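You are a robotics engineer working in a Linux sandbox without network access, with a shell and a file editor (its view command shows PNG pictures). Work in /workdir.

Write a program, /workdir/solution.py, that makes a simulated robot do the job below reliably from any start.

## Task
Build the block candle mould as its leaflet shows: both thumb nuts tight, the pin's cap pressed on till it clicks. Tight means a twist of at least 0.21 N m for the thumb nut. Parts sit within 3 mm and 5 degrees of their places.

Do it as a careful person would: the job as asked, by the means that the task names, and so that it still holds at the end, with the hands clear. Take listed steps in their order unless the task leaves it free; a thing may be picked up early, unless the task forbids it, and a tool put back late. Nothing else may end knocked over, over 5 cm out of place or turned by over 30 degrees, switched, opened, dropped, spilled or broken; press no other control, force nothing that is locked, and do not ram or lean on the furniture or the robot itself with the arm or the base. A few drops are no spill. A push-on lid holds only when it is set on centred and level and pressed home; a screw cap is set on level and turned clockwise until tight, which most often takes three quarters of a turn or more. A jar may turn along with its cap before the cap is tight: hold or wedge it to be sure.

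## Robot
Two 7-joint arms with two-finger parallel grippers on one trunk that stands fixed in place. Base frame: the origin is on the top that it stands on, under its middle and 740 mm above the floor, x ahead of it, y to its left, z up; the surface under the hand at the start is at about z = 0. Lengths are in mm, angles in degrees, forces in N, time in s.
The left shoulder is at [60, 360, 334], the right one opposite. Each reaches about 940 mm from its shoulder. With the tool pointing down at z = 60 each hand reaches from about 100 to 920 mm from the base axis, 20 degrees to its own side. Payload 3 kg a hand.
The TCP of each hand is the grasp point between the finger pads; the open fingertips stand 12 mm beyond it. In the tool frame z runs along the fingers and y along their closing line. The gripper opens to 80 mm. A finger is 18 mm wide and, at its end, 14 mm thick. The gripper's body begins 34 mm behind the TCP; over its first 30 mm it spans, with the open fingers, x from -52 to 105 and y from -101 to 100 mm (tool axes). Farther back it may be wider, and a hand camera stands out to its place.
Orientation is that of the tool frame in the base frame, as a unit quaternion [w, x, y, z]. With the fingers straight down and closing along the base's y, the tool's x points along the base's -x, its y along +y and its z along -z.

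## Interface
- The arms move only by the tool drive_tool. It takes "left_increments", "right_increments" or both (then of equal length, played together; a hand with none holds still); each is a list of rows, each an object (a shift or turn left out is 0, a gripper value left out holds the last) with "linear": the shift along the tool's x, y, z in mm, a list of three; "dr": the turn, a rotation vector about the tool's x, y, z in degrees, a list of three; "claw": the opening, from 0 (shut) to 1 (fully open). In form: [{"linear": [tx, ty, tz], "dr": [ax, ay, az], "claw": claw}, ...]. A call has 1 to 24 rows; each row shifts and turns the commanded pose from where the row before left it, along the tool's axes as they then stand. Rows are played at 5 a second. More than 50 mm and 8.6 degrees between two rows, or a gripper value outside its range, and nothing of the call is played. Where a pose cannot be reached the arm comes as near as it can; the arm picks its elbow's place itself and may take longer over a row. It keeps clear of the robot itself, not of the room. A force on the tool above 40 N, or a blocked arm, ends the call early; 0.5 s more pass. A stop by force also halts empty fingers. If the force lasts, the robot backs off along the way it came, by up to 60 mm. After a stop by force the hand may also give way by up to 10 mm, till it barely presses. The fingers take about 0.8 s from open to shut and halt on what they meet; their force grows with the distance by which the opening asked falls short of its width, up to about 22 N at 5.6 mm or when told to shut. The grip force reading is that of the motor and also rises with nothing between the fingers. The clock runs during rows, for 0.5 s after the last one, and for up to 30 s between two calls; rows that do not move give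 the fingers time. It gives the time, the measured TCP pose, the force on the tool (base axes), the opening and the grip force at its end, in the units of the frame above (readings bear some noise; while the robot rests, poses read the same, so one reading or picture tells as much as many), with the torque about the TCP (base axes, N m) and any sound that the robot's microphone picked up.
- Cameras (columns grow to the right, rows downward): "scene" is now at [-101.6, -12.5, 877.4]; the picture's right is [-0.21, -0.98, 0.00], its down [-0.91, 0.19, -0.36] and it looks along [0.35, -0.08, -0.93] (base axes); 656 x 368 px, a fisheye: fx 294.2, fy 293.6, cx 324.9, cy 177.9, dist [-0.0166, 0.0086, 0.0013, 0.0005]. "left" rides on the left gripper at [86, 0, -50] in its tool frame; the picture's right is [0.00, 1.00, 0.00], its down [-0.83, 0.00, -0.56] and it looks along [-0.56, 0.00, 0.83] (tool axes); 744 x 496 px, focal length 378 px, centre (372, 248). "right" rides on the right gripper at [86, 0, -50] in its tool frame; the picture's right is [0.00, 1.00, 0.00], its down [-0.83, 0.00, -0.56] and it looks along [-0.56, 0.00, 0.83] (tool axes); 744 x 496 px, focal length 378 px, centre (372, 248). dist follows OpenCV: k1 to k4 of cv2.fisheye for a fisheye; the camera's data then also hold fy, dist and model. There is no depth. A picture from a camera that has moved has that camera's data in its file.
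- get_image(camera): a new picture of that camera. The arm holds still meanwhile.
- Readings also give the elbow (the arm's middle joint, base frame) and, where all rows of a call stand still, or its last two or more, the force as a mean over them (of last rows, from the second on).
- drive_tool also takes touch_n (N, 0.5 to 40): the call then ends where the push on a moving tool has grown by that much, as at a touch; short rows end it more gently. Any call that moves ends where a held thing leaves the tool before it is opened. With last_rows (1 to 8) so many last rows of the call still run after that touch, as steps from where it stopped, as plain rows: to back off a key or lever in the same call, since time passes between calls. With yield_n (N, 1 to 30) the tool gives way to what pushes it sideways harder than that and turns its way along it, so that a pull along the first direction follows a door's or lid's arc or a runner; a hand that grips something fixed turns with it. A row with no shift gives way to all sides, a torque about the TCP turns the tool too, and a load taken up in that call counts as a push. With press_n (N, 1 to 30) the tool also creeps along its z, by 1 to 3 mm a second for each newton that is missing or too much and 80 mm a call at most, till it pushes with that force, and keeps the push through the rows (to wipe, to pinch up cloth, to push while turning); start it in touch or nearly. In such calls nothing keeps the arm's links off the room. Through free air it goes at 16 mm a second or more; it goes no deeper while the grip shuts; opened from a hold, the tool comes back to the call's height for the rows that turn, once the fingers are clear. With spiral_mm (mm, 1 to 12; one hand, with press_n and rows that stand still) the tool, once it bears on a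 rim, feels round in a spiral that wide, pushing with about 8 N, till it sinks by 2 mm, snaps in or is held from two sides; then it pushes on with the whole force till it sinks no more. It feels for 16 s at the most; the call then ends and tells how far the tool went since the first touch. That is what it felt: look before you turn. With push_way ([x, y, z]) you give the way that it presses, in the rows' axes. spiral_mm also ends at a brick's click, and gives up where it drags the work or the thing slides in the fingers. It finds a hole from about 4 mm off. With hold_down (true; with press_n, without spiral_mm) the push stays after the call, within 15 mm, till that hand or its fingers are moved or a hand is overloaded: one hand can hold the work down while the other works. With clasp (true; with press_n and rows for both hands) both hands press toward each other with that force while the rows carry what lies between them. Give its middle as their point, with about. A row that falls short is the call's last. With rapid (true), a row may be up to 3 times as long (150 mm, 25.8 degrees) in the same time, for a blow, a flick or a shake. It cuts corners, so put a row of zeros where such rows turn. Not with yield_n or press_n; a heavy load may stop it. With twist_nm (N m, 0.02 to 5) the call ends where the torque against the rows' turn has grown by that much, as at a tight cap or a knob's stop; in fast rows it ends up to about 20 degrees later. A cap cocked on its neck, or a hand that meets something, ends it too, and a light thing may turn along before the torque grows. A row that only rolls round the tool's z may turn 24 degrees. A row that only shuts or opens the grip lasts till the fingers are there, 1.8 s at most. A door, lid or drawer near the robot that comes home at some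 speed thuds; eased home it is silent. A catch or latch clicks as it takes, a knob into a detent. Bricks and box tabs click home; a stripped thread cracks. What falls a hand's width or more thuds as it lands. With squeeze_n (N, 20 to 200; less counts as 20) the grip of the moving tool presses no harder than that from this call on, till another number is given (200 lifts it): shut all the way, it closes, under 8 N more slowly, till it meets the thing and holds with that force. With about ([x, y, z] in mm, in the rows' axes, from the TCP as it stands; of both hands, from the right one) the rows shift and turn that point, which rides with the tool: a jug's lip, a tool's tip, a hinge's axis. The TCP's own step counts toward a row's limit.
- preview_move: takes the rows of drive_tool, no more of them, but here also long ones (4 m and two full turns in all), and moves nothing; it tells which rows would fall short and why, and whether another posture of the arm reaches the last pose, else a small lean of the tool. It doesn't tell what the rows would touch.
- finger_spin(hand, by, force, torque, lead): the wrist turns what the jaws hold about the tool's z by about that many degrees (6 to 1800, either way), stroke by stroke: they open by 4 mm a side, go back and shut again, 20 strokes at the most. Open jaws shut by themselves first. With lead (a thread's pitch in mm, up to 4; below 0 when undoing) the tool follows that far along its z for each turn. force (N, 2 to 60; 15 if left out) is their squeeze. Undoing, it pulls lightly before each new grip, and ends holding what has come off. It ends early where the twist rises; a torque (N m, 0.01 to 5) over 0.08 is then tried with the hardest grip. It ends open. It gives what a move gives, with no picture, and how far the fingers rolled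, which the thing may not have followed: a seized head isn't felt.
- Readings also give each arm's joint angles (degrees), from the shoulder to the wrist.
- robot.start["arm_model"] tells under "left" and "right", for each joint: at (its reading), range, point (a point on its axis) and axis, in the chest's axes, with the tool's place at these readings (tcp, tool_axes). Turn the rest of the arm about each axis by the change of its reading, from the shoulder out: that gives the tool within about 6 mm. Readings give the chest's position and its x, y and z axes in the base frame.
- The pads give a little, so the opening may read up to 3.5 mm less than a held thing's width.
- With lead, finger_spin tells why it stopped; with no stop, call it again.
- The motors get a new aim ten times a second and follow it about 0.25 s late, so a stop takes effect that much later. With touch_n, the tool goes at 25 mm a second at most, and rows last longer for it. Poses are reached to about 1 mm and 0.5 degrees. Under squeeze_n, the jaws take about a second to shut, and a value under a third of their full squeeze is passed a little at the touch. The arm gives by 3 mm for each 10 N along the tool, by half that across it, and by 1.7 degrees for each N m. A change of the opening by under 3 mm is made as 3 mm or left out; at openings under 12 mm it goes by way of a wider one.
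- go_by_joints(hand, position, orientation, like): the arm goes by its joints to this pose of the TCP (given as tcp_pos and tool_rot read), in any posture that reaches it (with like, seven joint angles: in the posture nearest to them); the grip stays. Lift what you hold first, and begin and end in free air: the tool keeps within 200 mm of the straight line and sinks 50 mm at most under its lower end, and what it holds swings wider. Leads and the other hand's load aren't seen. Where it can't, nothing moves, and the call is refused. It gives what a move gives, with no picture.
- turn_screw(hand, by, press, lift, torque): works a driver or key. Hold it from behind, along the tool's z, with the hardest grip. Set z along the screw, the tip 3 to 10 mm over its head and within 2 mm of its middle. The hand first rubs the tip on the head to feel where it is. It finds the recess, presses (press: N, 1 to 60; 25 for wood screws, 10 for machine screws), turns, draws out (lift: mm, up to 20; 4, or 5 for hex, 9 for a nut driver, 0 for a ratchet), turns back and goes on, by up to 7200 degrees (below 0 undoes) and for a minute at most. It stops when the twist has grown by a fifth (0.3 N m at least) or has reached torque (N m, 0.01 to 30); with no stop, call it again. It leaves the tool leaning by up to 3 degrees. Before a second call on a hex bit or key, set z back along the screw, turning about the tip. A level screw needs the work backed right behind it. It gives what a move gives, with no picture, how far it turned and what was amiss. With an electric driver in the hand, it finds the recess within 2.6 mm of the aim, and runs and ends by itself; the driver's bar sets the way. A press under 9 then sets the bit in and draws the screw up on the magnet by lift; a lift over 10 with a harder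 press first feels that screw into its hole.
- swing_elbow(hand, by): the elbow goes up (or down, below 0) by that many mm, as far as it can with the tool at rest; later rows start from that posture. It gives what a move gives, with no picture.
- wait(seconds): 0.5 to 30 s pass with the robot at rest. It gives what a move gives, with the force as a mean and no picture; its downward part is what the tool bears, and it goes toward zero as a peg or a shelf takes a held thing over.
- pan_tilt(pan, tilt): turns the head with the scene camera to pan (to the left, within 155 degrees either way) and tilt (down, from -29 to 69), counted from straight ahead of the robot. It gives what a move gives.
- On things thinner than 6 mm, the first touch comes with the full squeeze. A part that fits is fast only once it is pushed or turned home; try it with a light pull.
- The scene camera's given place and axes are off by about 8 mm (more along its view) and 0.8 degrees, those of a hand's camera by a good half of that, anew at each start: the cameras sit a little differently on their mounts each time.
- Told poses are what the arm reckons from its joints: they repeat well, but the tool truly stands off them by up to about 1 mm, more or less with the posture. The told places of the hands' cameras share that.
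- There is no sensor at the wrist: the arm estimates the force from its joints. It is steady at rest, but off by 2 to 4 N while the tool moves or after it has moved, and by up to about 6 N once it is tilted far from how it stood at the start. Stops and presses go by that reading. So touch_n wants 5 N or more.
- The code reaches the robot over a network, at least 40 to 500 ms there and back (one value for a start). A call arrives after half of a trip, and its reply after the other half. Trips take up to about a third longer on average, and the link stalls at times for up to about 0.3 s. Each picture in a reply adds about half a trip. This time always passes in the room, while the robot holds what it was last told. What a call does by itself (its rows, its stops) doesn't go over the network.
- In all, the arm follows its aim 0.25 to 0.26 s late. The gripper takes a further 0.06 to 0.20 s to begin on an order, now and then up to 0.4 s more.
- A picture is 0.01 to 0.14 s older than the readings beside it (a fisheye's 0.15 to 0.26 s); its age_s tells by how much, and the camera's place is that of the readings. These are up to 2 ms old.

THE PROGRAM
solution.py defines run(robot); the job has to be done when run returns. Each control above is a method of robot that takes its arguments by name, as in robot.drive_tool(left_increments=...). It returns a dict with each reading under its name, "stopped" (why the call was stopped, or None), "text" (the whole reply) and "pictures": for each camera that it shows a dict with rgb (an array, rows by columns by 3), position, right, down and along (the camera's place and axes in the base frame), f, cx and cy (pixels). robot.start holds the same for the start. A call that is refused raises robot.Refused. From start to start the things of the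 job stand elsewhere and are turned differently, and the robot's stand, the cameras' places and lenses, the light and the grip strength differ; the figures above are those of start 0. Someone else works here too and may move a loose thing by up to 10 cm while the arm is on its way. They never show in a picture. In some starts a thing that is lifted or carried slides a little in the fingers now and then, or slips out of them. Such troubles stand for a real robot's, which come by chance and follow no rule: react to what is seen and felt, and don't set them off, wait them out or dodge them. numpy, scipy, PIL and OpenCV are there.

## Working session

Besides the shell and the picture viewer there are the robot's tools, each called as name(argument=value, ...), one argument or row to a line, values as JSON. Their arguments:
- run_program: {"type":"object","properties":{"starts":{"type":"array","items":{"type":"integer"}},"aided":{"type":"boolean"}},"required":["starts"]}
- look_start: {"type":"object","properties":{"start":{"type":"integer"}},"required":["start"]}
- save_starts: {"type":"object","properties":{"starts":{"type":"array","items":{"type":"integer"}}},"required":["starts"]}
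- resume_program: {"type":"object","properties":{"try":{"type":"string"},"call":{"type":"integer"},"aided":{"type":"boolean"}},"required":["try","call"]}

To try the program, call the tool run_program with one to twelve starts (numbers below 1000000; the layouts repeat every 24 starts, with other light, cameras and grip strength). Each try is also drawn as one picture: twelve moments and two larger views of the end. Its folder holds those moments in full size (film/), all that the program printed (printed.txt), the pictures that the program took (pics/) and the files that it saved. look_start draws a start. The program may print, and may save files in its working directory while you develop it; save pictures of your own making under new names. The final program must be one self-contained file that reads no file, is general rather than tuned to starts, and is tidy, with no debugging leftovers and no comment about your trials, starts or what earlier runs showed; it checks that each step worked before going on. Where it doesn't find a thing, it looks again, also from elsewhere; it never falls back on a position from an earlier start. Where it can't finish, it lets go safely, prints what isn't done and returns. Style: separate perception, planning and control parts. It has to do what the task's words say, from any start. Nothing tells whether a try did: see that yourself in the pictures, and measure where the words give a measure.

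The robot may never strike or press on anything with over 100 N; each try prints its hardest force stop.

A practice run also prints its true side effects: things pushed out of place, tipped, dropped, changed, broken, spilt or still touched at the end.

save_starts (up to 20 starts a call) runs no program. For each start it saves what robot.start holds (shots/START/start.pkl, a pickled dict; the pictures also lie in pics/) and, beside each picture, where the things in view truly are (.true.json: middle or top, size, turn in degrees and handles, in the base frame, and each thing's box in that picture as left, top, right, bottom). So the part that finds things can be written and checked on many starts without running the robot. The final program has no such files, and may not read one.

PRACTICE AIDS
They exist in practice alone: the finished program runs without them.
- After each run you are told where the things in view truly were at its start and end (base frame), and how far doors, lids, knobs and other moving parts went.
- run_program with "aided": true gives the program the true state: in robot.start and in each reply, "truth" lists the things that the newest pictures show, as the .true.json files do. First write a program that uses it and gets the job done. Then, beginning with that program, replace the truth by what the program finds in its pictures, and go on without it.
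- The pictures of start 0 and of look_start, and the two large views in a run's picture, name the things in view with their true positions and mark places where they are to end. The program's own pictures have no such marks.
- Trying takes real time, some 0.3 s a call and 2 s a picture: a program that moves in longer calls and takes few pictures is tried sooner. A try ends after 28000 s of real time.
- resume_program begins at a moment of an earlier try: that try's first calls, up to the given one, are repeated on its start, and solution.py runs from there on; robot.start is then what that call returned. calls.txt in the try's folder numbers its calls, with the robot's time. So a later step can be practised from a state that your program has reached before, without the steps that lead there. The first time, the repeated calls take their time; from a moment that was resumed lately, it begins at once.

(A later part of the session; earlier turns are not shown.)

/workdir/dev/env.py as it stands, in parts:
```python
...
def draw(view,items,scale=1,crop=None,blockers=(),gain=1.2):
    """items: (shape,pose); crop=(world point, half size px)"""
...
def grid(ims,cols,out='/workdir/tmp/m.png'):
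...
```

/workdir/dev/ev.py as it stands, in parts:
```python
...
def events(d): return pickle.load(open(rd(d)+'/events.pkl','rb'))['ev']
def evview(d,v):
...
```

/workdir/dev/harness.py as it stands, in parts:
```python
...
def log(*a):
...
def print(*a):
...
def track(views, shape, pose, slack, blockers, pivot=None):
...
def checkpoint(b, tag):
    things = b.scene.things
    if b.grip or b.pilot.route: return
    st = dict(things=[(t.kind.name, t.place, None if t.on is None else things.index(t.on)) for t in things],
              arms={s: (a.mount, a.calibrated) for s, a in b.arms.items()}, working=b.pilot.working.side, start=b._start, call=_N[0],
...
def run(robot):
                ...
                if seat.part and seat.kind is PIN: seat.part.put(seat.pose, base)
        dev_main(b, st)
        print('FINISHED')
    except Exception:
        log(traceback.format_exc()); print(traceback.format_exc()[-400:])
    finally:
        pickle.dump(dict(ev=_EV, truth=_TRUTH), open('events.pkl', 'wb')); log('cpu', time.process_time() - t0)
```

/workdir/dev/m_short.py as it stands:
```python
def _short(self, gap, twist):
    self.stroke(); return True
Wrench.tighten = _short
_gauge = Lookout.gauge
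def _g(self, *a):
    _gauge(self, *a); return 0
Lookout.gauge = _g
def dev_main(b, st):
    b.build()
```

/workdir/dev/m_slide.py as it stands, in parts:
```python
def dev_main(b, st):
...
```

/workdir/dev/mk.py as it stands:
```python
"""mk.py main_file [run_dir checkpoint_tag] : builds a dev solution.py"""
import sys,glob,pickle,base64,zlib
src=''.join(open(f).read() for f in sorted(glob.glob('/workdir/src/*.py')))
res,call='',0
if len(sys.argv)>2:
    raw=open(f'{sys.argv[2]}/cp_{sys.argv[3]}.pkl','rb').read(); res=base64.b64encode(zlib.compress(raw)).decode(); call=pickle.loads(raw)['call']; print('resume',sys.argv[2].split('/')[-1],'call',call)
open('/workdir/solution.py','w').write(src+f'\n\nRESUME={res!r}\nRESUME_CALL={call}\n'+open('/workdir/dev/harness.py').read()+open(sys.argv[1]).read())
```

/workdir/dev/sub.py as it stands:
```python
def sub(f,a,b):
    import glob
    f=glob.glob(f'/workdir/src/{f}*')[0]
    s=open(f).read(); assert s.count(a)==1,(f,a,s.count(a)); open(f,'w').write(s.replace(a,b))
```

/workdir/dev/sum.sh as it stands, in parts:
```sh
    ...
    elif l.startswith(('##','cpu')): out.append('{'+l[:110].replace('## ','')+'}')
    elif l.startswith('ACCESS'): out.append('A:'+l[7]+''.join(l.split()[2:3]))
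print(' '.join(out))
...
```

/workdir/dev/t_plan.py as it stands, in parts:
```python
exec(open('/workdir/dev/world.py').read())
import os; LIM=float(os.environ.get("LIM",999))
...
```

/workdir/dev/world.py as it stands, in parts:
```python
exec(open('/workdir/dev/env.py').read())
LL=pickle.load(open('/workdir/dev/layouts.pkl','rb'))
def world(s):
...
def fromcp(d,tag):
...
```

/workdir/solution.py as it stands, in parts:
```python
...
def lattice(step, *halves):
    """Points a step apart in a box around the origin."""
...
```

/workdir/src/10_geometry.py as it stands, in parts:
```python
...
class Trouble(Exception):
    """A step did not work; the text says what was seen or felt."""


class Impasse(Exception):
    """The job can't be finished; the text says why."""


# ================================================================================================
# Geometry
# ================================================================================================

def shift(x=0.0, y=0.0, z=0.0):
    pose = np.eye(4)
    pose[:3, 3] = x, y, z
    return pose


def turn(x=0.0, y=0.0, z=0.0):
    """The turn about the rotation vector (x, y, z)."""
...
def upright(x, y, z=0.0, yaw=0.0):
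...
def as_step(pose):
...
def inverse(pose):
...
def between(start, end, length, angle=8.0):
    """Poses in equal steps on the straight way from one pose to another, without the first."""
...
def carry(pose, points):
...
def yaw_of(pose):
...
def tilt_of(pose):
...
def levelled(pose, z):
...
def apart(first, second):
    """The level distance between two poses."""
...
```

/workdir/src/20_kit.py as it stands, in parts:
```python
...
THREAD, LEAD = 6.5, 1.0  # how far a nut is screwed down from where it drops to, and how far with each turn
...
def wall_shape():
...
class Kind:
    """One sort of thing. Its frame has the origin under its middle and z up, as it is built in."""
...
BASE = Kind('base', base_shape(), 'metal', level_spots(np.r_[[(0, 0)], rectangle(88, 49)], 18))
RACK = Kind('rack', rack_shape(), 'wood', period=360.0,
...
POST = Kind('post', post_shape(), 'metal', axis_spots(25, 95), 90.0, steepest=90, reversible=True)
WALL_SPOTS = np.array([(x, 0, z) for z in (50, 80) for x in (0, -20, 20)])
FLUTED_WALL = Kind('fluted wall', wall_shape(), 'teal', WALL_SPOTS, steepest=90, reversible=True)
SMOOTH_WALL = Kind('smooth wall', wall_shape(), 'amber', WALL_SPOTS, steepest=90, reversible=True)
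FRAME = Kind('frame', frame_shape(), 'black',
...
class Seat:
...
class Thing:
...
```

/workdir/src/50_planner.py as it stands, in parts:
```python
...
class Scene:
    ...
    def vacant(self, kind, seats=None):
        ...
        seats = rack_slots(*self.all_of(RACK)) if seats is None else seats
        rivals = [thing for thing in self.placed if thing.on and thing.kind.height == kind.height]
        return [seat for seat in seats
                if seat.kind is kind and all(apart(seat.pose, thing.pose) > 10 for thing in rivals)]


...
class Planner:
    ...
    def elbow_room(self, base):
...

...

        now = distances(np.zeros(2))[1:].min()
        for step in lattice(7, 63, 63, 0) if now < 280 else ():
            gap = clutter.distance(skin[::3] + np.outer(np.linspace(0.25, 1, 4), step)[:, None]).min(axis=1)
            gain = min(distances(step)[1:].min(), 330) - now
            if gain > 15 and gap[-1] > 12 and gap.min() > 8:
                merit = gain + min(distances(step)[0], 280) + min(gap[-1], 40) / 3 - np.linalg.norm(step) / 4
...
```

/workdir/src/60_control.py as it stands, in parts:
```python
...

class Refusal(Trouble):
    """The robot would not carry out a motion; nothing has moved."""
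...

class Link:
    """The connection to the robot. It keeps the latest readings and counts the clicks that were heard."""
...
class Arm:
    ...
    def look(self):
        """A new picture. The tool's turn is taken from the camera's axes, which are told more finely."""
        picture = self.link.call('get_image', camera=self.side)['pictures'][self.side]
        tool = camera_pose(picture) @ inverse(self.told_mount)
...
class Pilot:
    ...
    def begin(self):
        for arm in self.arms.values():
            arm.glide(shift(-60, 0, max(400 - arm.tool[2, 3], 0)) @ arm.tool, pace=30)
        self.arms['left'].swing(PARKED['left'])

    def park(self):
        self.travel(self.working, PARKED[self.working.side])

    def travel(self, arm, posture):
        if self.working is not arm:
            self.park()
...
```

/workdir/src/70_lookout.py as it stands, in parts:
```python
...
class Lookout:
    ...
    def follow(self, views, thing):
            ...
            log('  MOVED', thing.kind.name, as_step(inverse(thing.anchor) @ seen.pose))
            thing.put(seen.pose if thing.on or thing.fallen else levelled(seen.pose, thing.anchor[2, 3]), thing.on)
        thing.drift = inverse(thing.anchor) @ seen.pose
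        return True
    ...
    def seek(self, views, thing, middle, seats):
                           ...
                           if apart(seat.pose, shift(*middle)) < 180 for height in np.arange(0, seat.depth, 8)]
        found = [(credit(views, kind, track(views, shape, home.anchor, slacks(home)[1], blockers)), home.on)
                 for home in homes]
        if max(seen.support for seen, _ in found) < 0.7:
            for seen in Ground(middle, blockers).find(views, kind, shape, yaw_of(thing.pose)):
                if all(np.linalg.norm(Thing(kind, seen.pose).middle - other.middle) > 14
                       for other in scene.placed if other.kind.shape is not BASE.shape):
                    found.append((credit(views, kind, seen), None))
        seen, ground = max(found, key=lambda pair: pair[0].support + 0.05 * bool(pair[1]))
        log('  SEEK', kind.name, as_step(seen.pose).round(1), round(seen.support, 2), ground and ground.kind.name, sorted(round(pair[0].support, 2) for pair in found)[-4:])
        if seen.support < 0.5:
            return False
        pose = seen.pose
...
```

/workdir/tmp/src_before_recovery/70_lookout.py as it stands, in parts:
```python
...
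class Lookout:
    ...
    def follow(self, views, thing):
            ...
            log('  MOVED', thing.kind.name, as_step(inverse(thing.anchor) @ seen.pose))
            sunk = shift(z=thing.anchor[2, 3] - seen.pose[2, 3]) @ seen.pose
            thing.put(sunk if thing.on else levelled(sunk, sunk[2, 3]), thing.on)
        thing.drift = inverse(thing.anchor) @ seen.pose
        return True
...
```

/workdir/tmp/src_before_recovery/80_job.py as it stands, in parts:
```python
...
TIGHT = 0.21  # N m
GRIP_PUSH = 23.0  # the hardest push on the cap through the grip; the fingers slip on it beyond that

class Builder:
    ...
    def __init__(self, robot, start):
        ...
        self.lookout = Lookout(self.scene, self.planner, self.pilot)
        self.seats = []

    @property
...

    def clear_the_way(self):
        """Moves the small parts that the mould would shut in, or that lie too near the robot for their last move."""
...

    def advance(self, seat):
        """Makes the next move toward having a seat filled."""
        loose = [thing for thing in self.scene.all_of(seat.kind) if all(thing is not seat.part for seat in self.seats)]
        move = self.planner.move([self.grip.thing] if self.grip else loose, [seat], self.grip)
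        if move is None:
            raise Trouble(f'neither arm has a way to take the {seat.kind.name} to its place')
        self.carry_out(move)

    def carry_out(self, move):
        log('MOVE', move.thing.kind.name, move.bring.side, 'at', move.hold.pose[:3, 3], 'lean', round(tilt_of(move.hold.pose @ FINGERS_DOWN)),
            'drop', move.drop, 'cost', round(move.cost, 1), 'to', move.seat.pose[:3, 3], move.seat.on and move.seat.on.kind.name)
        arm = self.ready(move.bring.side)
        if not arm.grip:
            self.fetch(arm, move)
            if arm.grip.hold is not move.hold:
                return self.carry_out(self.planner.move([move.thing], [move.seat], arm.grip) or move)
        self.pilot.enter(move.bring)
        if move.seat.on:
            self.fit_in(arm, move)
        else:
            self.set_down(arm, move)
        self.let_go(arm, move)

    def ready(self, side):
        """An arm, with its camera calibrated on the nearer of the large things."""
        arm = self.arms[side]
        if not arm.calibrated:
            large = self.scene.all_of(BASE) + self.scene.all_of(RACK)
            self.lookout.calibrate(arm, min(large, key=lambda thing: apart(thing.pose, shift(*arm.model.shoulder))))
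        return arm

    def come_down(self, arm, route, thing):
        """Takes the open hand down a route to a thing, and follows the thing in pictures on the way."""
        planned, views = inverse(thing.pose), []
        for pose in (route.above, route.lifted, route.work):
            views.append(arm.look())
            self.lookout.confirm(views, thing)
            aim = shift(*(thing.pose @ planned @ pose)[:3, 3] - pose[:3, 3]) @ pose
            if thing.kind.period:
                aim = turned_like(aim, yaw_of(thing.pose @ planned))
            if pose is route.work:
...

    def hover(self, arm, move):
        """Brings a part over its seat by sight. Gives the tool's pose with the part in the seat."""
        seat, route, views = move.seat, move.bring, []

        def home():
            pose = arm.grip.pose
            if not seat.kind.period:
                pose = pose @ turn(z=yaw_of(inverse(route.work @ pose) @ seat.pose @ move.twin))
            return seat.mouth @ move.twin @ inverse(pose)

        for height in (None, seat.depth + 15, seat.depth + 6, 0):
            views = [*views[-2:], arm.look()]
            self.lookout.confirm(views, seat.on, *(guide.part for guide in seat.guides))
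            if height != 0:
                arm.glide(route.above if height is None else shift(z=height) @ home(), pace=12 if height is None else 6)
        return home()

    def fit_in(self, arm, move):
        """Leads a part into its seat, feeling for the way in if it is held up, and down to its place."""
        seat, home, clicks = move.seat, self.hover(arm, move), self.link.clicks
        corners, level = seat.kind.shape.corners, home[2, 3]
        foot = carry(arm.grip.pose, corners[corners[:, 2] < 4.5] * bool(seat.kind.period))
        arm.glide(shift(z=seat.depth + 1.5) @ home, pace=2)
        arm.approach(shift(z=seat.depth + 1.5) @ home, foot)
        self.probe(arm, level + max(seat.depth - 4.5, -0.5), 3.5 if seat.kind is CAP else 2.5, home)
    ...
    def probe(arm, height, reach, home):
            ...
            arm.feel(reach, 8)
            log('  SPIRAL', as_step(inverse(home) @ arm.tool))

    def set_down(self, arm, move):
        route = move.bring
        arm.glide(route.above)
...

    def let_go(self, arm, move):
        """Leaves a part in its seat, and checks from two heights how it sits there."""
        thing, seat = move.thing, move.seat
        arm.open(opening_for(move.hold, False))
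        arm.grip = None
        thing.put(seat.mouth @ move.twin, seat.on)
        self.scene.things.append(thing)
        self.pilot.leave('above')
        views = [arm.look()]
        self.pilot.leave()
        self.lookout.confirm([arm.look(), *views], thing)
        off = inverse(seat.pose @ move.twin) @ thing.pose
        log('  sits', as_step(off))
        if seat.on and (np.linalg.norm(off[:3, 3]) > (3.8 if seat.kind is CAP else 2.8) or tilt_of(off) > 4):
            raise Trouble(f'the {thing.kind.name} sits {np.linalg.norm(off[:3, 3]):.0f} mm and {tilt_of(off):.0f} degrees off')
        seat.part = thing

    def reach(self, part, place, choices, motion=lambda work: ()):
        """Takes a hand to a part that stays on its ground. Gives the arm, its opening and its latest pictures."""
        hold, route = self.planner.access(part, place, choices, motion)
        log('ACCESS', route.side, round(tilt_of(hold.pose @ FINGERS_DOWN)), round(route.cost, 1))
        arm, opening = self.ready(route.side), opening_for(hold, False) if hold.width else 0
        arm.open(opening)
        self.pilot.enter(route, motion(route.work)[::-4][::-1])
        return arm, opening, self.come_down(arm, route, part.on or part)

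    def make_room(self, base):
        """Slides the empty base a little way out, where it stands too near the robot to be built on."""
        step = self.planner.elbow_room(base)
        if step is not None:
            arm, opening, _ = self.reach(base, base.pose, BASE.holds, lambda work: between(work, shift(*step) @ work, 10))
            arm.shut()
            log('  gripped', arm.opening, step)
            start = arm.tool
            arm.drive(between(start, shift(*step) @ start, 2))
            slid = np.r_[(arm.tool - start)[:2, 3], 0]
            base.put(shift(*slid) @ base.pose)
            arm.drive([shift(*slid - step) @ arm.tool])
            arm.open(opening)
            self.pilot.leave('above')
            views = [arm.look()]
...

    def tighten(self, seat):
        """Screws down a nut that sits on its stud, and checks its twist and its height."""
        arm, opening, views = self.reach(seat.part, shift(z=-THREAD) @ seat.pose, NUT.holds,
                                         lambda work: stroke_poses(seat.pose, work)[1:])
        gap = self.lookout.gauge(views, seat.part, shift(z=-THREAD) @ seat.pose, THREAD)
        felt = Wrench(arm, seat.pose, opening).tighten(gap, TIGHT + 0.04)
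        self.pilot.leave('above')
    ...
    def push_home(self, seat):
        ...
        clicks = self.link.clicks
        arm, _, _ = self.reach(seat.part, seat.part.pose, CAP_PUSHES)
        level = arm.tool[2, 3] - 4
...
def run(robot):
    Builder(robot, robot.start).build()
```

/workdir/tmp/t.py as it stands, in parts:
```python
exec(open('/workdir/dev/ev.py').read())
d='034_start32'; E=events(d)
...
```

```bash
cd /workdir; cat > /tmp/e4.py <<'P'
exec(open('/workdir/dev/sub.py').read())
sub('70','''            thing.put(seen.pose if thing.on or thing.fallen else levelled(seen.pose, thing.anchor[2, 3]), thing.on)
''','''            sunk = shift(z=thing.anchor[2, 3] - seen.pose[2, 3]) @ seen.pose
            thing.put(sunk if thing.on or thing.fallen else levelled(sunk, sunk[2, 3]), thing.on)
''')
s=open('/workdir/src/80_job.py').read()
a,b=s.index('        self.seats = []\n'),s.index('    def clear_the_way')
s=s[:a]+'''        self.seats, self.effort, self.upset = [], Counter(), False

    @property
    def grip(self):
        return next((arm.grip for arm in self.arms.values() if arm.grip), None)

    def build(self):
        if not self.seats:
            self.pilot.begin()
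            self.lookout.survey()
            self.seats = leaflet_steps(*self.scene.all_of(BASE))
            checkpoint(self, 'survey')
        for chore in (self.make_room, self.clear_the_way) * (not self.seats[0].part):
            while not self.attempt(chore):
                pass
        while due := [seat for seat in self.seats if not seat.done]:
            self.attempt(self.advance, due[0])
            checkpoint(self, due[0])

    def attempt(self, action, *arguments):
        """Makes one try at something, or else the look round that trouble has called for. Gives whether it is done.

        A way that the robot refused is just planned anew.
        """
        task = action, *arguments
        try:
            if self.upset:
                self.recover()
                return False
            self.effort[task] += 0.3
            action(*arguments)
            return True
        except Trouble as trouble:
            print(f'Trouble: {trouble}.')
            if isinstance(trouble, Shortfall) and self.pilot.route:
                self.planner.refused.append(self.pilot.route)
            if not isinstance(trouble, Refusal):
                self.upset = True
                self.effort[task] += 1
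            return False
        finally:
            if self.effort[task] > PATIENCE:
                raise Impasse('one step has failed too often')

    def recover(self):
        """Takes the hand clear, finds whatever has moved or fallen, and notes which seats have lost their parts."""
        self.withdraw()
        self.lookout.look_round(self.seats)
        for seat in self.seats:
            if seat.part and seat.misfit(seat.part) > 2:
                print(f'The {seat.kind.name} is no longer in its place.')
                seat.part, seat.fast = None, False
        self.upset = False

    def withdraw(self):
        arm = self.pilot.working
        if arm.grip and abs(arm.opening - arm.grip.opening) > 3:
            thing, arm.grip = arm.grip.thing, None
            print(f'The {thing.kind.name} is no longer in the fingers.')
            thing.put(upright(*arm.tool[:2, 3]))
            thing.astray = True
            self.scene.things.append(thing)
        self.pilot.leave()

    def wind_up(self):
        """Sets down what is still in a hand, parks the arms, and tells what isn't done."""
        for step in (self.withdraw, self.put_away, self.withdraw, self.pilot.park):
            try:
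                step()
            except Trouble as trouble:
                print(f'Trouble: {trouble}.')
        undone = [f'the {seat.kind.name} is not {"fast" if seat.part else "in its place"}'
                  for seat in self.seats if not seat.done] if self.seats else ['nothing is built']
        print(f'Not done: {", ".join(undone)}.' if undone else 'The mould is built.')

'''+s[b:]
a,b=s.index('    def advance'),s.index('    def carry_out')
s=s[:a]+'''    def advance(self, seat):
        """Does the next thing toward having a part in a seat, and fast."""
        if self.grip and (seat.part or self.grip.thing.kind is not seat.kind):
            self.put_away()
        elif seat.part:
            (self.tighten if seat.kind is NUT else self.push_home)(seat)
        elif not self.accept(seat):
            move = self.next_move(seat)
            if move is None:
                self.effort[self.advance, seat] += 2
                raise Trouble(f'neither arm has a way to take the {seat.kind.name} to its place')
            self.carry_out(move)
            self.accept(seat)

    def spare(self, kind):
        return [thing for thing in self.scene.all_of(kind) if all(thing is not seat.part for seat in self.seats)]

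    def accept(self, seat):
        """Counts a seat as filled if the pictures have shown a part well in it."""
        for thing in self.spare(seat.kind):
            if seat.misfit(thing) <= 1:
                seat.part, thing.place, thing.on = thing, inverse(seat.on.pose) @ thing.anchor, seat.on
        return seat.part is not None

    def next_move(self, seat):
        """Of the parts for a seat, one that is in the hand goes first, and then one that is out of place."""
        if self.grip:
            return self.planner.move([self.grip.thing], [seat], self.grip)
        spare = self.spare(seat.kind)
        strays = [thing for thing in spare if thing.fallen or apart(thing.pose, seat.pose) < 30]
        return self.planner.move(strays, [seat]) or self.planner.move([t for t in spare if t not in strays], [seat])

    def put_away(self):
        """Sets down the part in the hand, if there is one."""
        if self.grip:
            thing, planner = self.grip.thing, self.planner
            move = (planner.direct(thing, planner.free_spots(thing), self.grip)
                    or planner.direct(thing, planner.bare_spots(thing), self.grip))
            if move is None:
                raise Trouble(f'there is no place to set the {thing.kind.name} down')
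            self.carry_out(move)

'''+s[b:]
a,b=s.index('    def hover'),s.index('    def fit_in')
s=s[:a]+'''    def hover(self, arm, move):
        """Brings a part over its seat by sight. Gives the tool's pose with the part in the seat."""
        seat, route, views, aside = move.seat, move.bring, [arm.look()], []
        marks = [seat.on, *(guide.part for guide in seat.guides)]

        def home():
            pose = arm.grip.pose
            if not seat.kind.period:
                pose = pose @ turn(z=yaw_of(inverse(route.work @ pose) @ seat.pose @ move.twin))
            return seat.mouth @ move.twin @ inverse(pose)

        self.lookout.confirm(views, *marks)
        if marks[-1].kind is PIN:  # the part hides the pin's tip, so the hand looks past it from both sides
            arm.glide(route.above)
            for step in (28, -28):
                arm.drive([*between(arm.tool, route.above @ shift(y=step), 10), route.above @ shift(y=step)])
                aside.append(arm.look())
        for height in (None, seat.depth + 15, seat.depth + 6):
            arm.glide(route.above if height is None else shift(z=height) @ home(), pace=12 if height is None else 6)
            views = [*views[-2:], arm.look()]
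            self.lookout.confirm([*aside, *views], *marks)
        return home()

'''+s[b:]
a,b=s.index('    def let_go'),s.index('    def tighten')
s=s[:a]+'''    def let_go(self, arm, move):
        thing, seat = move.thing, move.seat
        arm.open(opening_for(move.hold, False))
        arm.grip = None
        thing.put(seat.mouth, seat.on)
        self.scene.things.append(thing)
        self.look_back(arm, thing)
        log('  sits', as_step(inverse(seat.pose) @ thing.pose))

    def look_back(self, arm, thing):
        """Takes the hand away, and checks from two heights how a thing was left."""
        thing.astray = True
        self.pilot.leave('above')
        views = [arm.look()]
        self.pilot.leave()
        self.lookout.confirm([arm.look(), *views], thing)
        thing.astray = False

    def reach(self, part, access):
        """Takes a hand to a part that stays on its ground. Gives the arm, its opening and its latest pictures."""
        if access is None:
            raise Trouble(f'neither arm has room to work on the {part.kind.name}')
        hold, route = access
        log('ACCESS', route.side, round(tilt_of(hold.pose @ FINGERS_DOWN)), round(route.cost, 1))
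        arm, opening = self.ready(route.side), opening_for(hold, False) if hold.width else 0
        arm.open(opening)
        self.pilot.enter(route)
        return arm, opening, self.come_down(arm, route, part.on or part)

    def make_room(self):
        """Slides the empty base a little way out, where it stands too near the robot to be built on."""
        base = self.seats[0].on
        for step in self.planner.elbow_room(base)[:24:3]:
            access = self.planner.access(base, base.pose, BASE.holds, lambda at: between(at, shift(*step) @ at, 10))
            if access:
                return self.slide(base, step, access)

    def slide(self, base, step, access):
        arm, opening, _ = self.reach(base, access)
        arm.shut()
        log('  gripped', arm.opening, step)
        start = arm.tool
        stopped = arm.drive(between(start, shift(*step) @ start, 2))
        slid = np.r_[(arm.tool - start)[:2, 3], 0]
        base.put(shift(*slid) @ base.pose)
        if not stopped:
            arm.drive([shift(*slid - step) @ arm.tool])
        arm.open(opening)
        self.look_back(arm, base)

'''+s[b:]
open('/workdir/src/80_job.py','w').write(s)
sub('80',"GRIP_PUSH = ","PATIENCE = 9.0  # the effort after which a step is given up; a try counts 0.3, and 1 more if it fails\nGRIP_PUSH = ")
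sub('80','''        foot = carry(arm.grip.pose, corners''','''        foot = carry(arm.grip.pose @ inverse(move.twin), corners''')
sub('80','''            log('  SPIRAL', as_step(inverse(home) @ arm.tool))
''','''            log('  SPIRAL', as_step(inverse(home) @ arm.tool))
            if arm.tool[2, 3] - height > 2.5:
                raise Trouble(f'the {arm.grip.thing.kind.name} is held up at the mouth of its place')
''')
sub('80','''        arm, opening, views = self.reach(seat.part, shift(z=-THREAD) @ seat.pose, NUT.holds,
                                         lambda work: stroke_poses(seat.pose, work)[1:])
        gap = self.lookout.gauge(views, seat.part, shift(z=-THREAD) @ seat.pose, THREAD)
''','''        access = self.planner.access(seat.part, shift(z=-THREAD) @ seat.pose, NUT.holds,
                                     lambda work: stroke_poses(seat.pose, work)[1:])
        arm, opening, views = self.reach(seat.part, access)
        gap = self.lookout.gauge(views, seat.part, shift(z=-THREAD) @ seat.pose, THREAD)
''')
sub('80',"self.reach(seat.part, seat.part.pose, CAP_PUSHES)","self.reach(seat.part, self.planner.access(seat.part, seat.part.pose, CAP_PUSHES))")
sub('80','''    Builder(robot, robot.start).build()
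''','''    builder = Builder(robot, robot.start)
    try:
        builder.build()
    except (Impasse, Trouble) as reason:
        print(f'Giving up: {reason}.')
    builder.wind_up()
''')
P
python3 /tmp/e4.py; cat tmp/p46.txt tmp/p99.txt
```

```text
 0 slide [42. 14.  0.] r-28(1) pa:r(8)>r30(4) pi:r12(3) po:l(3) po:l(2) po:r(1) po:r12(2) fl:ld17(3) fl:ld17(4) sm:ld17(3) sm:r12d17(2) fr:r(2) ba:l(2) nu:l(2)+l0(0) nu:r25(4)+r12(1) ca:r12(3)+l0(0) 107
 4 slide [ 42. -14.   0.] r40(0) early nut:r51(17) pa:r(7)>r30(3) pi:r(2) po:l(4) po:r12(7) po:r(1) po:r(1) fl:r12d17(3) fl:r25d17(4) sm:l-25d17(6) sm:r38d17(5) fr:r(1) ba:r(2) nu:r(2)+r12(1) nu:r12(2)+r12(0) ca:r(2)+r0(1) 82
 0 slide [63. 42.  0.] r40(1) pa:l50(10) pi:r12(2) po:l(2) po:r12(2) po:r(1) po:r(1) fl:rd17(2) fl:ld17(3) sm:ld17(3) sm:rd17(1) fr:r(1) ba:l(2) nu:r-12(3)+l0(0) nu:r25(4)+r0(1) ca:r12(2)+r-20(0) 73
 4 slide [ 42. -14.   0.] r40(0) early nut:r51(17) pa:r(7)>r30(3) pi:r(2) po:l(4) po:r12(7) po:r(1) po:r(1) fl:r12d17(3) fl:r25d17(4) sm:l-25d17(6) sm:r38d17(5) fr:r(1) ba:r(2) nu:r(2)+r12(1) nu:r12(2)+r12(0) ca:r(2)+r0(1) 83
15 slide [63.  0.  0.] r40(0) pa:r-18(23)>r30(4) pi:r(1) po:r(1) po:l12(3) po:r(1) po:r(1) fl:rd17(2) fl:rd17(2) sm:r12d17(3) sm:r-12d17(3) fr:r(1) ba:r(1) nu:r(0)+r0(0) nu:r12(2)+r12(1) ca:r(1)+r0(1) 46
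```

```bash
cd /workdir; cat > /tmp/e5.py <<'P'
exec(open('/workdir/dev/sub.py').read())
sub('10','''    """A step did not work; the text says what was seen or felt."""

''','''    """A step did not work; the text says what was seen or felt."""
    weight = 1.0  # how much it counts toward giving the step up


class Refusal(Trouble):
    """The robot would not carry out a motion; nothing has moved."""
    weight = 0.0


class Shortfall(Trouble):
    """A hand did not get to its aim, though nothing stopped it."""


class NoWay(Trouble):
    """The planner finds no way to do a step."""
    weight = 3.0

''')
s=open('/workdir/src/60_control.py').read()
a,b=s.index('class Refusal'),s.index('class Link')
open('/workdir/src/60_control.py','w').write(s[:a]+s[b:])
sub('60','''    @property
    def load(self):''','''    @property
    def has_lost_part(self):
        return self.grip is not None and abs(self.opening - self.grip.opening) > min(3, self.grip.opening / 2)

    @property
    def load(self):''')
sub('60','''        picture = self.link.call('get_image', camera=self.side)''','''        if self.has_lost_part:
            raise Trouble(f'the fingers of the {self.side} hand have closed to {self.opening:.0f} mm')
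        picture = self.link.call('get_image', camera=self.side)''')
sub('80','''        task = action, *arguments
        try:''','''        task = action, *arguments
        if self.effort[task] > PATIENCE:
            raise Impasse('one step has failed too often')
        try:''')
sub('80','''            if not isinstance(trouble, Refusal):
                self.upset = True
                self.effort[task] += 1
            return False
        finally:
            if self.effort[task] > PATIENCE:
                raise Impasse('one step has failed too often')
''','''            self.effort[task] += trouble.weight or 0.3 * self.upset
            self.upset |= not isinstance(trouble, Refusal)
            return False
''')
sub('80','''                self.effort[self.advance, seat] += 2
                raise Trouble(f'neither''','''                raise NoWay(f'neither''')
sub('80',"raise Trouble(f'neither arm has room","raise NoWay(f'neither arm has room")
sub('80',"raise Trouble(f'there is no place","raise NoWay(f'there is no place")
sub('80','''        arm = self.pilot.working
        if arm.grip and abs(arm.opening - arm.grip.opening) > 3:
            thing, arm.grip = arm.grip.thing, None
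            print(f'The {thing.kind.name} is no longer in the fingers.')
            thing.put(upright(*arm.tool[:2, 3]))
            thing.astray = True
            self.scene.things.append(thing)
        self.pilot.leave()
''','''        for arm in self.arms.values():
            if arm.has_lost_part:
                thing, arm.grip = arm.grip.thing, None
                print(f'The {thing.kind.name} is no longer in the fingers.')
                thing.put(upright(*arm.tool[:2, 3]))
                thing.astray = True
                self.scene.things.append(thing)
        self.pilot.leave()
''')
sub('80','''        thing.astray = True
        self.pilot.leave('above')
        views = [arm.look()]
        self.pilot.leave()
        self.lookout.confirm([arm.look(), *views], thing)
        thing.astray = False
''','''        try:
            self.pilot.leave('above')
            views = [arm.look()]
            self.pilot.leave()
            self.lookout.confirm([arm.look(), *views], thing)
        except Trouble:
            thing.astray = True
            raise
''')
sub('80',"a try counts 0.3, and 1 more if it fails","each try counts 0.3, and its trouble more")
sub('20',"WALL_SPOTS = np.array","WALL, WALL_SPOTS = wall_shape(), np.array")
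sub('20',"Kind('fluted wall', wall_shape(),","Kind('fluted wall', WALL,")
sub('20',"Kind('smooth wall', wall_shape(),","Kind('smooth wall', WALL,")
sub('50','''        rivals = [thing for thing in self.placed if thing.on and thing.kind.height == kind.height]
        return [seat for seat in seats
                if seat.kind is kind and all(apart(seat.pose, thing.pose) > 10 for thing in rivals)]
''','''        return [seat for seat in seats if seat.kind is kind and not self.is_taken(kind, seat.pose)]

    def is_taken(self, kind, pose):
        """Whether a known thing of a kind's shape is about where one at some pose would be."""
        middle = Thing(kind, pose).middle
        return any(np.linalg.norm((thing.middle - middle) * [1, 1, 0.6]) < 14
                   for thing in self.placed if thing.kind.shape is kind.shape)
''')
sub('70','''            for seen in Ground(middle, blockers).find(views, kind, shape, yaw_of(thing.pose)):
                if all(np.linalg.norm(Thing(kind, seen.pose).middle - other.middle) > 14
                       for other in scene.placed if other.kind.shape is not BASE.shape):
                    found.append((credit(views, kind, seen), None))
        seen, ground = max(found, key=lambda pair: pair[0].support + 0.05 * bool(pair[1]))
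''','''            found += judged((seen, None) for seen in Ground(middle, blockers).find(views, kind, shape, yaw_of(thing.pose)))
        seen, ground = max(found, key=lambda pair: pair[0].support + 0.05 * bool(pair[1]), default=(best_of([]), None))
''')
sub('70','''        found = [(credit(views, kind, track(views, shape, home.anchor, slacks(home)[1], blockers)), home.on)
                 for home in homes]
        if max(seen.support for seen, _ in found) < 0.7:
''','''
        def judged(sightings):
            return [(credit(views, kind, seen), on) for seen, on in sightings if not scene.is_taken(kind, seen.pose)]

        found = judged((track(views, shape, home.anchor, slacks(home)[1], blockers), home.on) for home in homes)
        if all(seen.support < 0.7 for seen, _ in found):
''')
h=open('/workdir/dev/harness.py').read()
h=h.replace('''    if b.grip or b.pilot.route: return
''','''    if b.grip or b.pilot.route or b.upset: return
    if isinstance(tag, Seat):
        if not tag.part: return
        tag = ('t' if tag.fast else '') + str(b.seats.index(tag))
''').replace('''        dev_main(b, st)
        print('FINISHED')
''','''        try:
            dev_main(b, st)
        except (Impasse, Trouble) as reason:
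            print(f'Giving up: {reason}.')
        b.wind_up()
''')
open('/workdir/dev/harness.py','w').write(h)
P
python3 /tmp/e5.py; cat > dev/t_seek.py <<'P'
import sys; sys.argv=['x']
exec(open('/workdir/dev/world.py').read()); exec(open('/workdir/dev/ev.py').read().split("KINDS")[0].replace("exec(open('/workdir/dev/env.py').read())",'')+'def rd'+open('/workdir/dev/ev.py').read().split('def rd')[1])
def log(*a): print(*a)
d='034_start34'; S,P=fromcp(d,4); E=events(d); V={v[0]:v for e in E for v in e['views']}
views=[evview(d,V[n]) for n in (312,315,322)]
th=[t for t in S.all_of(POST) if t.on.kind is RACK][0]; th.put(upright(*th.pose[:2,3])); th.astray=True
seats=leaflet_steps(S.all_of(BASE)[0])
L=Lookout(S,P,None); t=time.time(); print(L.seek(views,th,np.r_[th.middle[:2],0],seats),th.middle,time.time()-t)
grid([draw(v,[(POST.shape,th.pose)],4,(th.middle,70)) for v in views],3)
t=time.time(); H=holds_as_it_lies(th,S.clutter(th)); print(len(H),time.time()-t)
m=P.move([th],[seats[5]]); print(time.time()-t, m and (m.bring.side,m.cost,m.seat.on.kind.name,m.hold.pose.round(2),m.fetch.work.round(2),m.bring.work.round(2)))
P
OMP_NUM_THREADS=1 python3 dev/t_seek.py; cat tmp/p46.txt tmp/p99.txt | grep -E "^(15|20)"
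```

```text
  SEEK post [ 465.5 -172.3   30.6   57.6  -88.1  -85.2] 0.82 None [np.float64(0.48), np.float64(0.48), np.float64(0.5), np.float64(0.82)]
The post is 65 mm from its last place, tilted by 92 degrees.
True [ 419.74 -152.19   28.87] 105.09529185295105
20 0.2864394187927246
2.1016578674316406 ('left', np.float64(4.963682039943116), 'base', array([[-0.  , -1.  , -0.  , -0.  ],
       [ 0.74, -0.  , -0.67,  6.81],
       [ 0.67,  0.  ,  0.74, 44.76],
       [ 0.  ,  0.  ,  0.  ,  1.  ]]), array([[  -0.64,    0.4 ,   -0.66,  424.31],
       [   0.28,    0.92,    0.29, -154.21],
       [   0.72,    0.  ,   -0.69,   35.85],
       [   0.  ,    0.  ,    0.  ,    1.  ]]), array([[  -0.44,    0.81,    0.4 ,  309.67],
       [   0.6 ,    0.59,   -0.54, -384.56],
       [  -0.67,   -0.  ,   -0.74,   62.24],
       [   0.  ,    0.  ,    0.  ,    1.  ]]))
15 slide [ 42. -14.   0.] r-28(0) pa:r-24(24)>r30(4) pi:r(2) po:r12(2) po:l12(4) po:r(1) po:r(1) fl:r12d17(3) fl:rd17(2) sm:r12d17(3) sm:r-12d17(3) fr:r(1) ba:r(1) nu:r(1)+r0(1) nu:r12(2)+r25(0) ca:r(2)+r0(1) 57
20 slide [ 35. -28.   0.] r40(0) early nut:r12(5) pa:r30(4) pi:r12(2) po:r(2) po:l12(3) po:r12(3) po:r(1) fl:r12d17(4) fl:r25d17(3) sm:l-12d17(4) sm:r-38d17(5) fr:r(1) ba:r(2) nu:r(1)+r0(0) nu:r25(3)+r38(1) ca:r-12(3)+r-20(0) 70
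15 slide [63.  0.  0.] r40(0) pa:r-18(23)>r30(4) pi:r(1) po:r(1) po:l12(3) po:r(1) po:r(1) fl:rd17(2) fl:rd17(2) sm:r12d17(3) sm:r-12d17(3) fr:r(1) ba:r(1) nu:r(0)+r0(0) nu:r12(2)+r12(1) ca:r(1)+r0(1) 46
20 slide [63. 63.  0.] r40(0) pa:r30(4) pi:r12(2) po:r(1) po:l(2) po:r12(3) po:r(1) fl:ld17(3) fl:r12d17(2) sm:ld17(3) sm:l12d17(5) fr:r(0) ba:r(2) nu:r(0)+r0(0) nu:r25(3)+l0(0) ca:r12(2)+r20(0) 58
```

View /workdir/tmp/m.png

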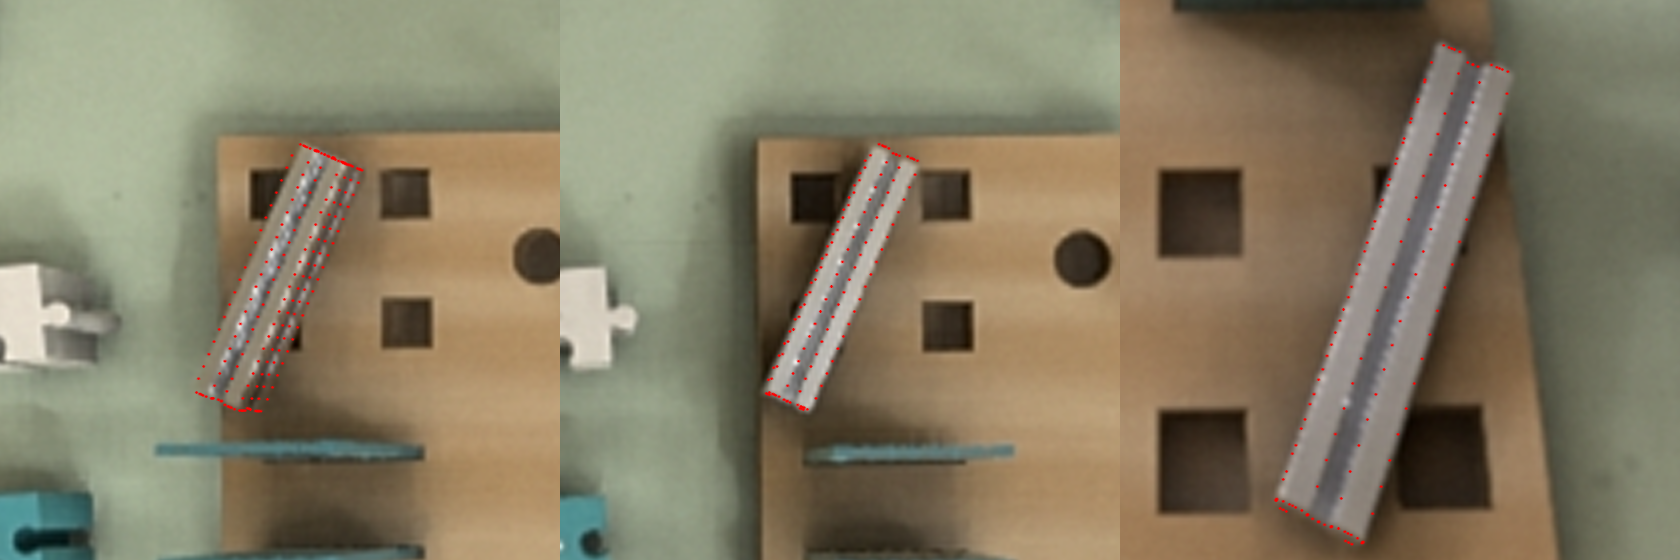

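```bash
cd /workdir; cat > /tmp/e6.py <<'P'
exec(open('/workdir/dev/sub.py').read())
sub('50',"lattice(7, 63, 63, 0)","lattice(7, 42, 42, 0)")
sub('50',"if gain > 15 and gap[-1] > 12 and gap.min() > 8:","if gain > 15 and gap[-1] > 12 and gap.min() > 8 and np.linalg.norm(step) < 45:")
sub('70',"        if seen.support < 0.5:\n            return False","        if seen.support < (0.5 if ground else 0.56):\n            return False")
sub('70',"sorted(round(pair[0].support, 2) for pair in found)","sorted(round(float(pair[0].support), 2) for pair in found)")
P
python3 /tmp/e6.py
python3 - <<'P'
s=open('/workdir/dev/sum.sh').read()
s=s.replace("    elif l.startswith('ACCESS')","    elif l.startswith((' SEEK','calibrated','INJECT')): out.append('<'+l.strip()[:120].replace('calibrated ','')+'>') if not l.startswith('cal') or float(l.split()[3])>0.4 else 0\n    elif l.startswith('ACCESS')")
open('/workdir/dev/sum.sh','w').write(s)
P
python3 dev/mk.py dev/m_short.py; python3 -m pyflakes solution.py 2>/dev/null | head; python3 -c "import ast;ast.parse(open('/workdir/solution.py').read())"
```

```text
(no output)
```

run_program(
  starts=[34,28,44,31],
  aided=true,
)

```text
start 34: the program ran to its end; ended at 1706 s after 838 calls; force stops 0; side effects: none; picture: runs/037_start34/film.png
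truly, at the start (base frame, mm): mould base middle [364.0, -397.0, 69.0], turned -143.0 degrees; mould pad middle [178.0, -341.0, 7.0], turned -86.0 degrees; wick pin middle [430.0, -246.0, 64.0], turned 91.0 degrees; corner post middle [453.0, -144.0, 55.0], turned -89.0 degrees; corner post middle [454.0, -194.0, 55.0], turned -89.0 degrees; corner post middle [403.0, -145.0, 55.0], turned -89.0 degrees; corner post middle [404.0, -194.0, 55.0], turned -89.0 degrees; fluted mould wall middle [354.0, -170.0, 48.0], turned -89.0 degrees; fluted mould wall middle [316.0, -171.0, 48.0], turned -89.0 degrees; smooth mould wall middle [278.0, -171.0, 48.0], turned -89.0 degrees; smooth mould wall middle [240.0, -172.0, 48.0], turned -89.0 degrees; top frame middle [301.0, -641.0, 17.0], turned -90.0 degrees; thumb nut middle [450.0, -581.0, 7.0], turned -155.0 degrees; mould leaflet middle [636.0, -467.0, 133.0], turned -89.0 degrees; frame rest middle [275.0, -641.0, 6.0], turned -90.0 degrees; white interlocking candle middle [405.0, -52.0, 17.0], turned -85.0 degrees
truly, at the end (base frame, mm): mould base middle [364.0, -397.0, 69.0], turned -144.0 degrees; mould pad middle [364.0, -398.0, 24.0], turned -144.0 degrees; wick pin middle [363.0, -397.0, 85.0], turned 151.0 degrees; corner post middle [356.0, -448.0, 57.0], turned 127.0 degrees; corner post middle [414.0, -405.0, 57.0], turned 37.0 degrees; corner post middle [371.0, -347.0, 57.0], turned 36.0 degrees; corner post middle [314.0, -390.0, 57.0], turned -54.0 degrees; fluted mould wall middle [393.0, -376.0, 64.0], turned -53.0 degrees; fluted mould wall middle [335.0, -419.0, 64.0], turned -53.0 degrees; smooth mould wall middle [386.0, -426.0, 64.0], turned -143.0 degrees; smooth mould wall middle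 [342.0, -369.0, 64.0], turned 37.0 degrees; top frame middle [365.0, -397.0, 112.0], turned -144.0 degrees; centring bar middle [364.0, -397.0, 121.0], turned -143.0 degrees; thumb nut middle [301.0, -444.0, 138.0], turned 137.0 degrees; thumb nut middle [427.0, -351.0, 138.0], turned 50.0 degrees; pin cap middle [363.0, -397.0, 144.0], turned -114.0 degrees
truly, parts that move: light switch rocker turns from -7 (shut) to 7 (open) degrees: 7 at the start, 7 to 7 on the way, 7 at the end
Trouble: the right arm was stopped: stopped (right hand): the held thing left the tool; the commanded pose is now the measured one.
The post is no longer in the fingers.
Trouble: the post is not seen where it should be.
Trouble: the post is not seen where it should be.
The post is 6 mm from its last place, tilted by 0 degrees.
Trouble: the cap is not seen where it should be.
The cap is 84 mm from its last place, tilted by 0 degrees.
The mould is built.

start 28: the program ran to its end; ended at 1532 s after 750 calls; force stops 0; side effects: none; picture: runs/037_start28/film.png
truly, at the start (base frame, mm): mould base middle [322.0, -412.0, 69.0], turned -100.0 degrees; mould pad middle [451.0, -462.0, 7.0], turned 171.0 degrees; wick pin middle [365.0, -249.0, 64.0], turned 95.0 degrees; corner post middle [381.0, -146.0, 55.0], turned -85.0 degrees; corner post middle [385.0, -196.0, 55.0], turned -85.0 degrees; corner post middle [331.0, -150.0, 55.0], turned -85.0 degrees; corner post middle [335.0, -200.0, 55.0], turned -85.0 degrees; fluted mould wall middle [283.0, -179.0, 48.0], turned -85.0 degrees; fluted mould wall middle [246.0, -182.0, 48.0], turned -85.0 degrees; smooth mould wall middle [208.0, -185.0, 48.0], turned -85.0 degrees; smooth mould wall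 middle [170.0, -188.0, 48.0], turned -85.0 degrees; top frame middle [402.0, -636.0, 17.0], turned -84.0 degrees; centring bar middle [315.0, -646.0, 16.0], turned -84.0 degrees; frame rest middle [376.0, -639.0, 6.0], turned -84.0 degrees; mould leaflet middle [619.0, -409.0, 133.0], turned -87.0 degrees; white interlocking candle middle [405.0, -52.0, 17.0], turned -85.0 degrees
truly, at the end (base frame, mm): mould base middle [351.0, -422.0, 69.0], turned -101.0 degrees; mould pad middle [352.0, -422.0, 24.0], turned 169.0 degrees; wick pin middle [352.0, -422.0, 85.0], turned 100.0 degrees; corner post middle [380.0, -463.0, 57.0], turned 170.0 degrees; corner post middle [393.0, -393.0, 57.0], turned 169.0 degrees; corner post middle [309.0, -450.0, 57.0], turned 170.0 degrees; corner post middle [322.0, -380.0, 57.0], turned -10.0 degrees; fluted mould wall middle [357.0, -386.0, 64.0], turned -10.0 degrees; fluted mould wall middle [344.0, -457.0, 64.0], turned 170.0 degrees; smooth mould wall middle [386.0, -428.0, 64.0], turned -101.0 degrees; smooth mould wall middle [316.0, -415.0, 64.0], turned -101.0 degrees; top frame middle [352.0, -422.0, 112.0], turned -100.0 degrees; centring bar middle [352.0, -422.0, 121.0], turned 79.0 degrees; thumb nut middle [337.0, -498.0, 138.0], turned -37.0 degrees; thumb nut middle [366.0, -345.0, 138.0], turned -86.0 degrees; pin cap middle [352.0, -422.0, 144.0], turned -141.0 degrees
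truly, parts that move: light switch rocker turns from -7 (shut) to 7 (open) degrees: 7 at the start, 7 to 7 on the way, 7 at the end
The mould is built.

start 44: the program ran to its end; ended at 1498 s after 810 calls; force stops 0; side effects: none; picture: runs/037_start44/film.png
truly, at the start (base frame, mm): mould base middle [308.0, -413.0, 69.0], turned -169.0 degrees; corner post middle [358.0, -123.0, 55.0], turned -86.0 degrees; corner post middle [362.0, -173.0, 55.0], turned -86.0 degrees; corner post middle [308.0, -127.0, 55.0], turned -86.0 degrees; corner post middle [312.0, -177.0, 55.0], turned -86.0 degrees; fluted mould wall middle [260.0, -155.0, 48.0], turned -86.0 degrees; fluted mould wall middle [222.0, -158.0, 48.0], turned -86.0 degrees; smooth mould wall middle [184.0, -161.0, 48.0], turned -86.0 degrees; smooth mould wall middle [146.0, -163.0, 48.0], turned -86.0 degrees; top frame middle [440.0, -628.0, 17.0], turned -88.0 degrees; centring bar middle [352.0, -631.0, 16.0], turned -88.0 degrees; thumb nut middle [472.0, -444.0, 7.0], turned -165.0 degrees; mould leaflet middle [631.0, -337.0, 133.0], turned -86.0 degrees; frame rest middle [414.0, -629.0, 6.0], turned -88.0 degrees; puzzle leaflet middle [604.0, 190.0, 133.0], turned -90.0 degrees; light switch rocker middle [785.0, -550.0, 453.0], turned to 7.0 degrees (shut -7.0, open 7.0)
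truly, at the end (base frame, mm): mould base middle [332.0, -426.0, 69.0], turned -167.0 degrees; mould pad middle [332.0, -426.0, 24.0], turned 13.0 degrees; wick pin middle [333.0, -426.0, 85.0], turned 38.0 degrees; corner post middle [375.0, -453.0, 57.0], turned -168.0 degrees; corner post middle [305.0, -469.0, 57.0], turned -167.0 degrees; corner post middle [359.0, -383.0, 57.0], turned -77.0 degrees; corner post middle [289.0, -399.0, 57.0], turned 103.0 degrees; fluted mould wall middle [367.0, -419.0, 64.0], turned -77.0 degrees; fluted mould wall middle [297.0, -435.0, 64.0], turned -77.0 degrees; smooth mould wall middle [340.0, -461.0, 64.0], turned -167.0 degrees; smooth mould wall middle [324.0, -391.0, 64.0], turned 13.0 degrees; top frame middle [333.0, -426.0, 112.0], turned 13.0 degrees; centring bar middle [332.0, -426.0, 121.0], turned 13.0 degrees; thumb nut middle [256.0, -443.0, 138.0], turned -3.0 degrees; thumb nut middle [408.0, -409.0, 138.0], turned -85.0 degrees; pin cap middle [333.0, -426.0, 144.0], turned 160.0 degrees
truly, parts that move: light switch rocker turns from -7 (shut) to 7 (open) degrees: 7 at the start, 7 to 7 on the way, 7 at the end
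Trouble: the right hand was stopped: stopped in row 5 (right hand): the held thing left the tool; the commanded pose is now the measured one.
The fluted wall is no longer in the fingers.
The fluted wall is 111 mm from its last place, tilted by 71 degrees.
The mould is built.

start 31: the program ran to its end; ended at 1719 s after 803 calls; force stops 2, the hardest at 57 N; side effects: none; picture: runs/037_start31/film.png
truly, at the start (base frame, mm): mould base middle [260.0, -130.0, 69.0], turned 27.0 degrees; mould pad middle [181.0, -280.0, 7.0], turned -99.0 degrees; corner post middle [319.0, 122.0, 55.0], turned -99.0 degrees; corner post middle [311.0, 72.0, 55.0], turned -99.0 degrees; corner post middle [270.0, 130.0, 55.0], turned -99.0 degrees; corner post middle [262.0, 80.0, 55.0], turned -99.0 degrees; fluted mould wall middle [216.0, 113.0, 48.0], turned -99.0 degrees; fluted mould wall middle [179.0, 120.0, 48.0], turned -99.0 degrees; smooth mould wall middle [142.0, 126.0, 48.0], turned -99.0 degrees; smooth mould wall middle [104.0, 132.0, 48.0], turned -99.0 degrees; top frame middle [372.0, -338.0, 17.0], turned -91.0 degrees; centring bar middle [284.0, -337.0, 16.0], turned -91.0 degrees; thumb nut middle [236.0, -363.0, 7.0], turned -170.0 degrees; light switch rocker middle [735.0, -250.0, 453.0], turned to 7.0 degrees (shut -7.0, open 7.0); mould leaflet middle [584.0, -124.0, 133.0], turned -87.0 degrees; white interlocking candle middle [355.0, 248.0, 17.0], turned -85.0 degrees
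truly, at the end (base frame, mm): mould base middle [260.0, -130.0, 69.0], turned 27.0 degrees; mould pad middle [259.0, -130.0, 24.0], turned 27.0 degrees; wick pin middle [258.0, -130.0, 85.0], turned 109.0 degrees; corner post middle [308.0, -146.0, 57.0], turned -153.0 degrees; corner post middle [244.0, -178.0, 57.0], turned -153.0 degrees; corner post middle [276.0, -81.0, 57.0], turned -64.0 degrees; corner post middle [211.0, -114.0, 57.0], turned -63.0 degrees; fluted mould wall middle [292.0, -114.0, 64.0], turned -63.0 degrees; fluted mould wall middle [228.0, -146.0, 64.0], turned -63.0 degrees; smooth mould wall middle [277.0, -162.0, 64.0], turned -153.0 degrees; smooth mould wall middle [244.0, -98.0, 64.0], turned 27.0 degrees; top frame middle [260.0, -130.0, 112.0], turned 27.0 degrees; centring bar middle [259.0, -130.0, 121.0], turned -154.0 degrees; thumb nut middle [190.0, -165.0, 138.0], turned 147.0 degrees; thumb nut middle [330.0, -95.0, 138.0], turned 34.0 degrees
truly, parts that move: light switch rocker turns from -7 (shut) to 7 (open) degrees: 7 at the start, 7 to 7 on the way, 7 at the end
Trouble: the left arm would fall short on its way down.
Trouble: the left arm would fall short on its way down.
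Trouble: the left arm would fall short on its way down.
Trouble: the left arm would fall short on its way down.
Trouble: there is no free way for the left arm.
Trouble: there is no free way for the left arm.
Trouble: the left arm would fall short on its way down.
Trouble: the right arm was stopped: stopped (right hand): the force on the tool passed its limit at 40 N (the readings are from after the stop); the commanded pose is now the measured one.
Trouble: the left arm would fall short on its way down.
Trouble: the left arm would fall short on its way down.
Trouble: the right arm was stopped: stopped (right hand): the force on the tool passed its limit at 57 N (the readings are from after the stop); the commanded pose is now the measured one.
The mould is built.
```

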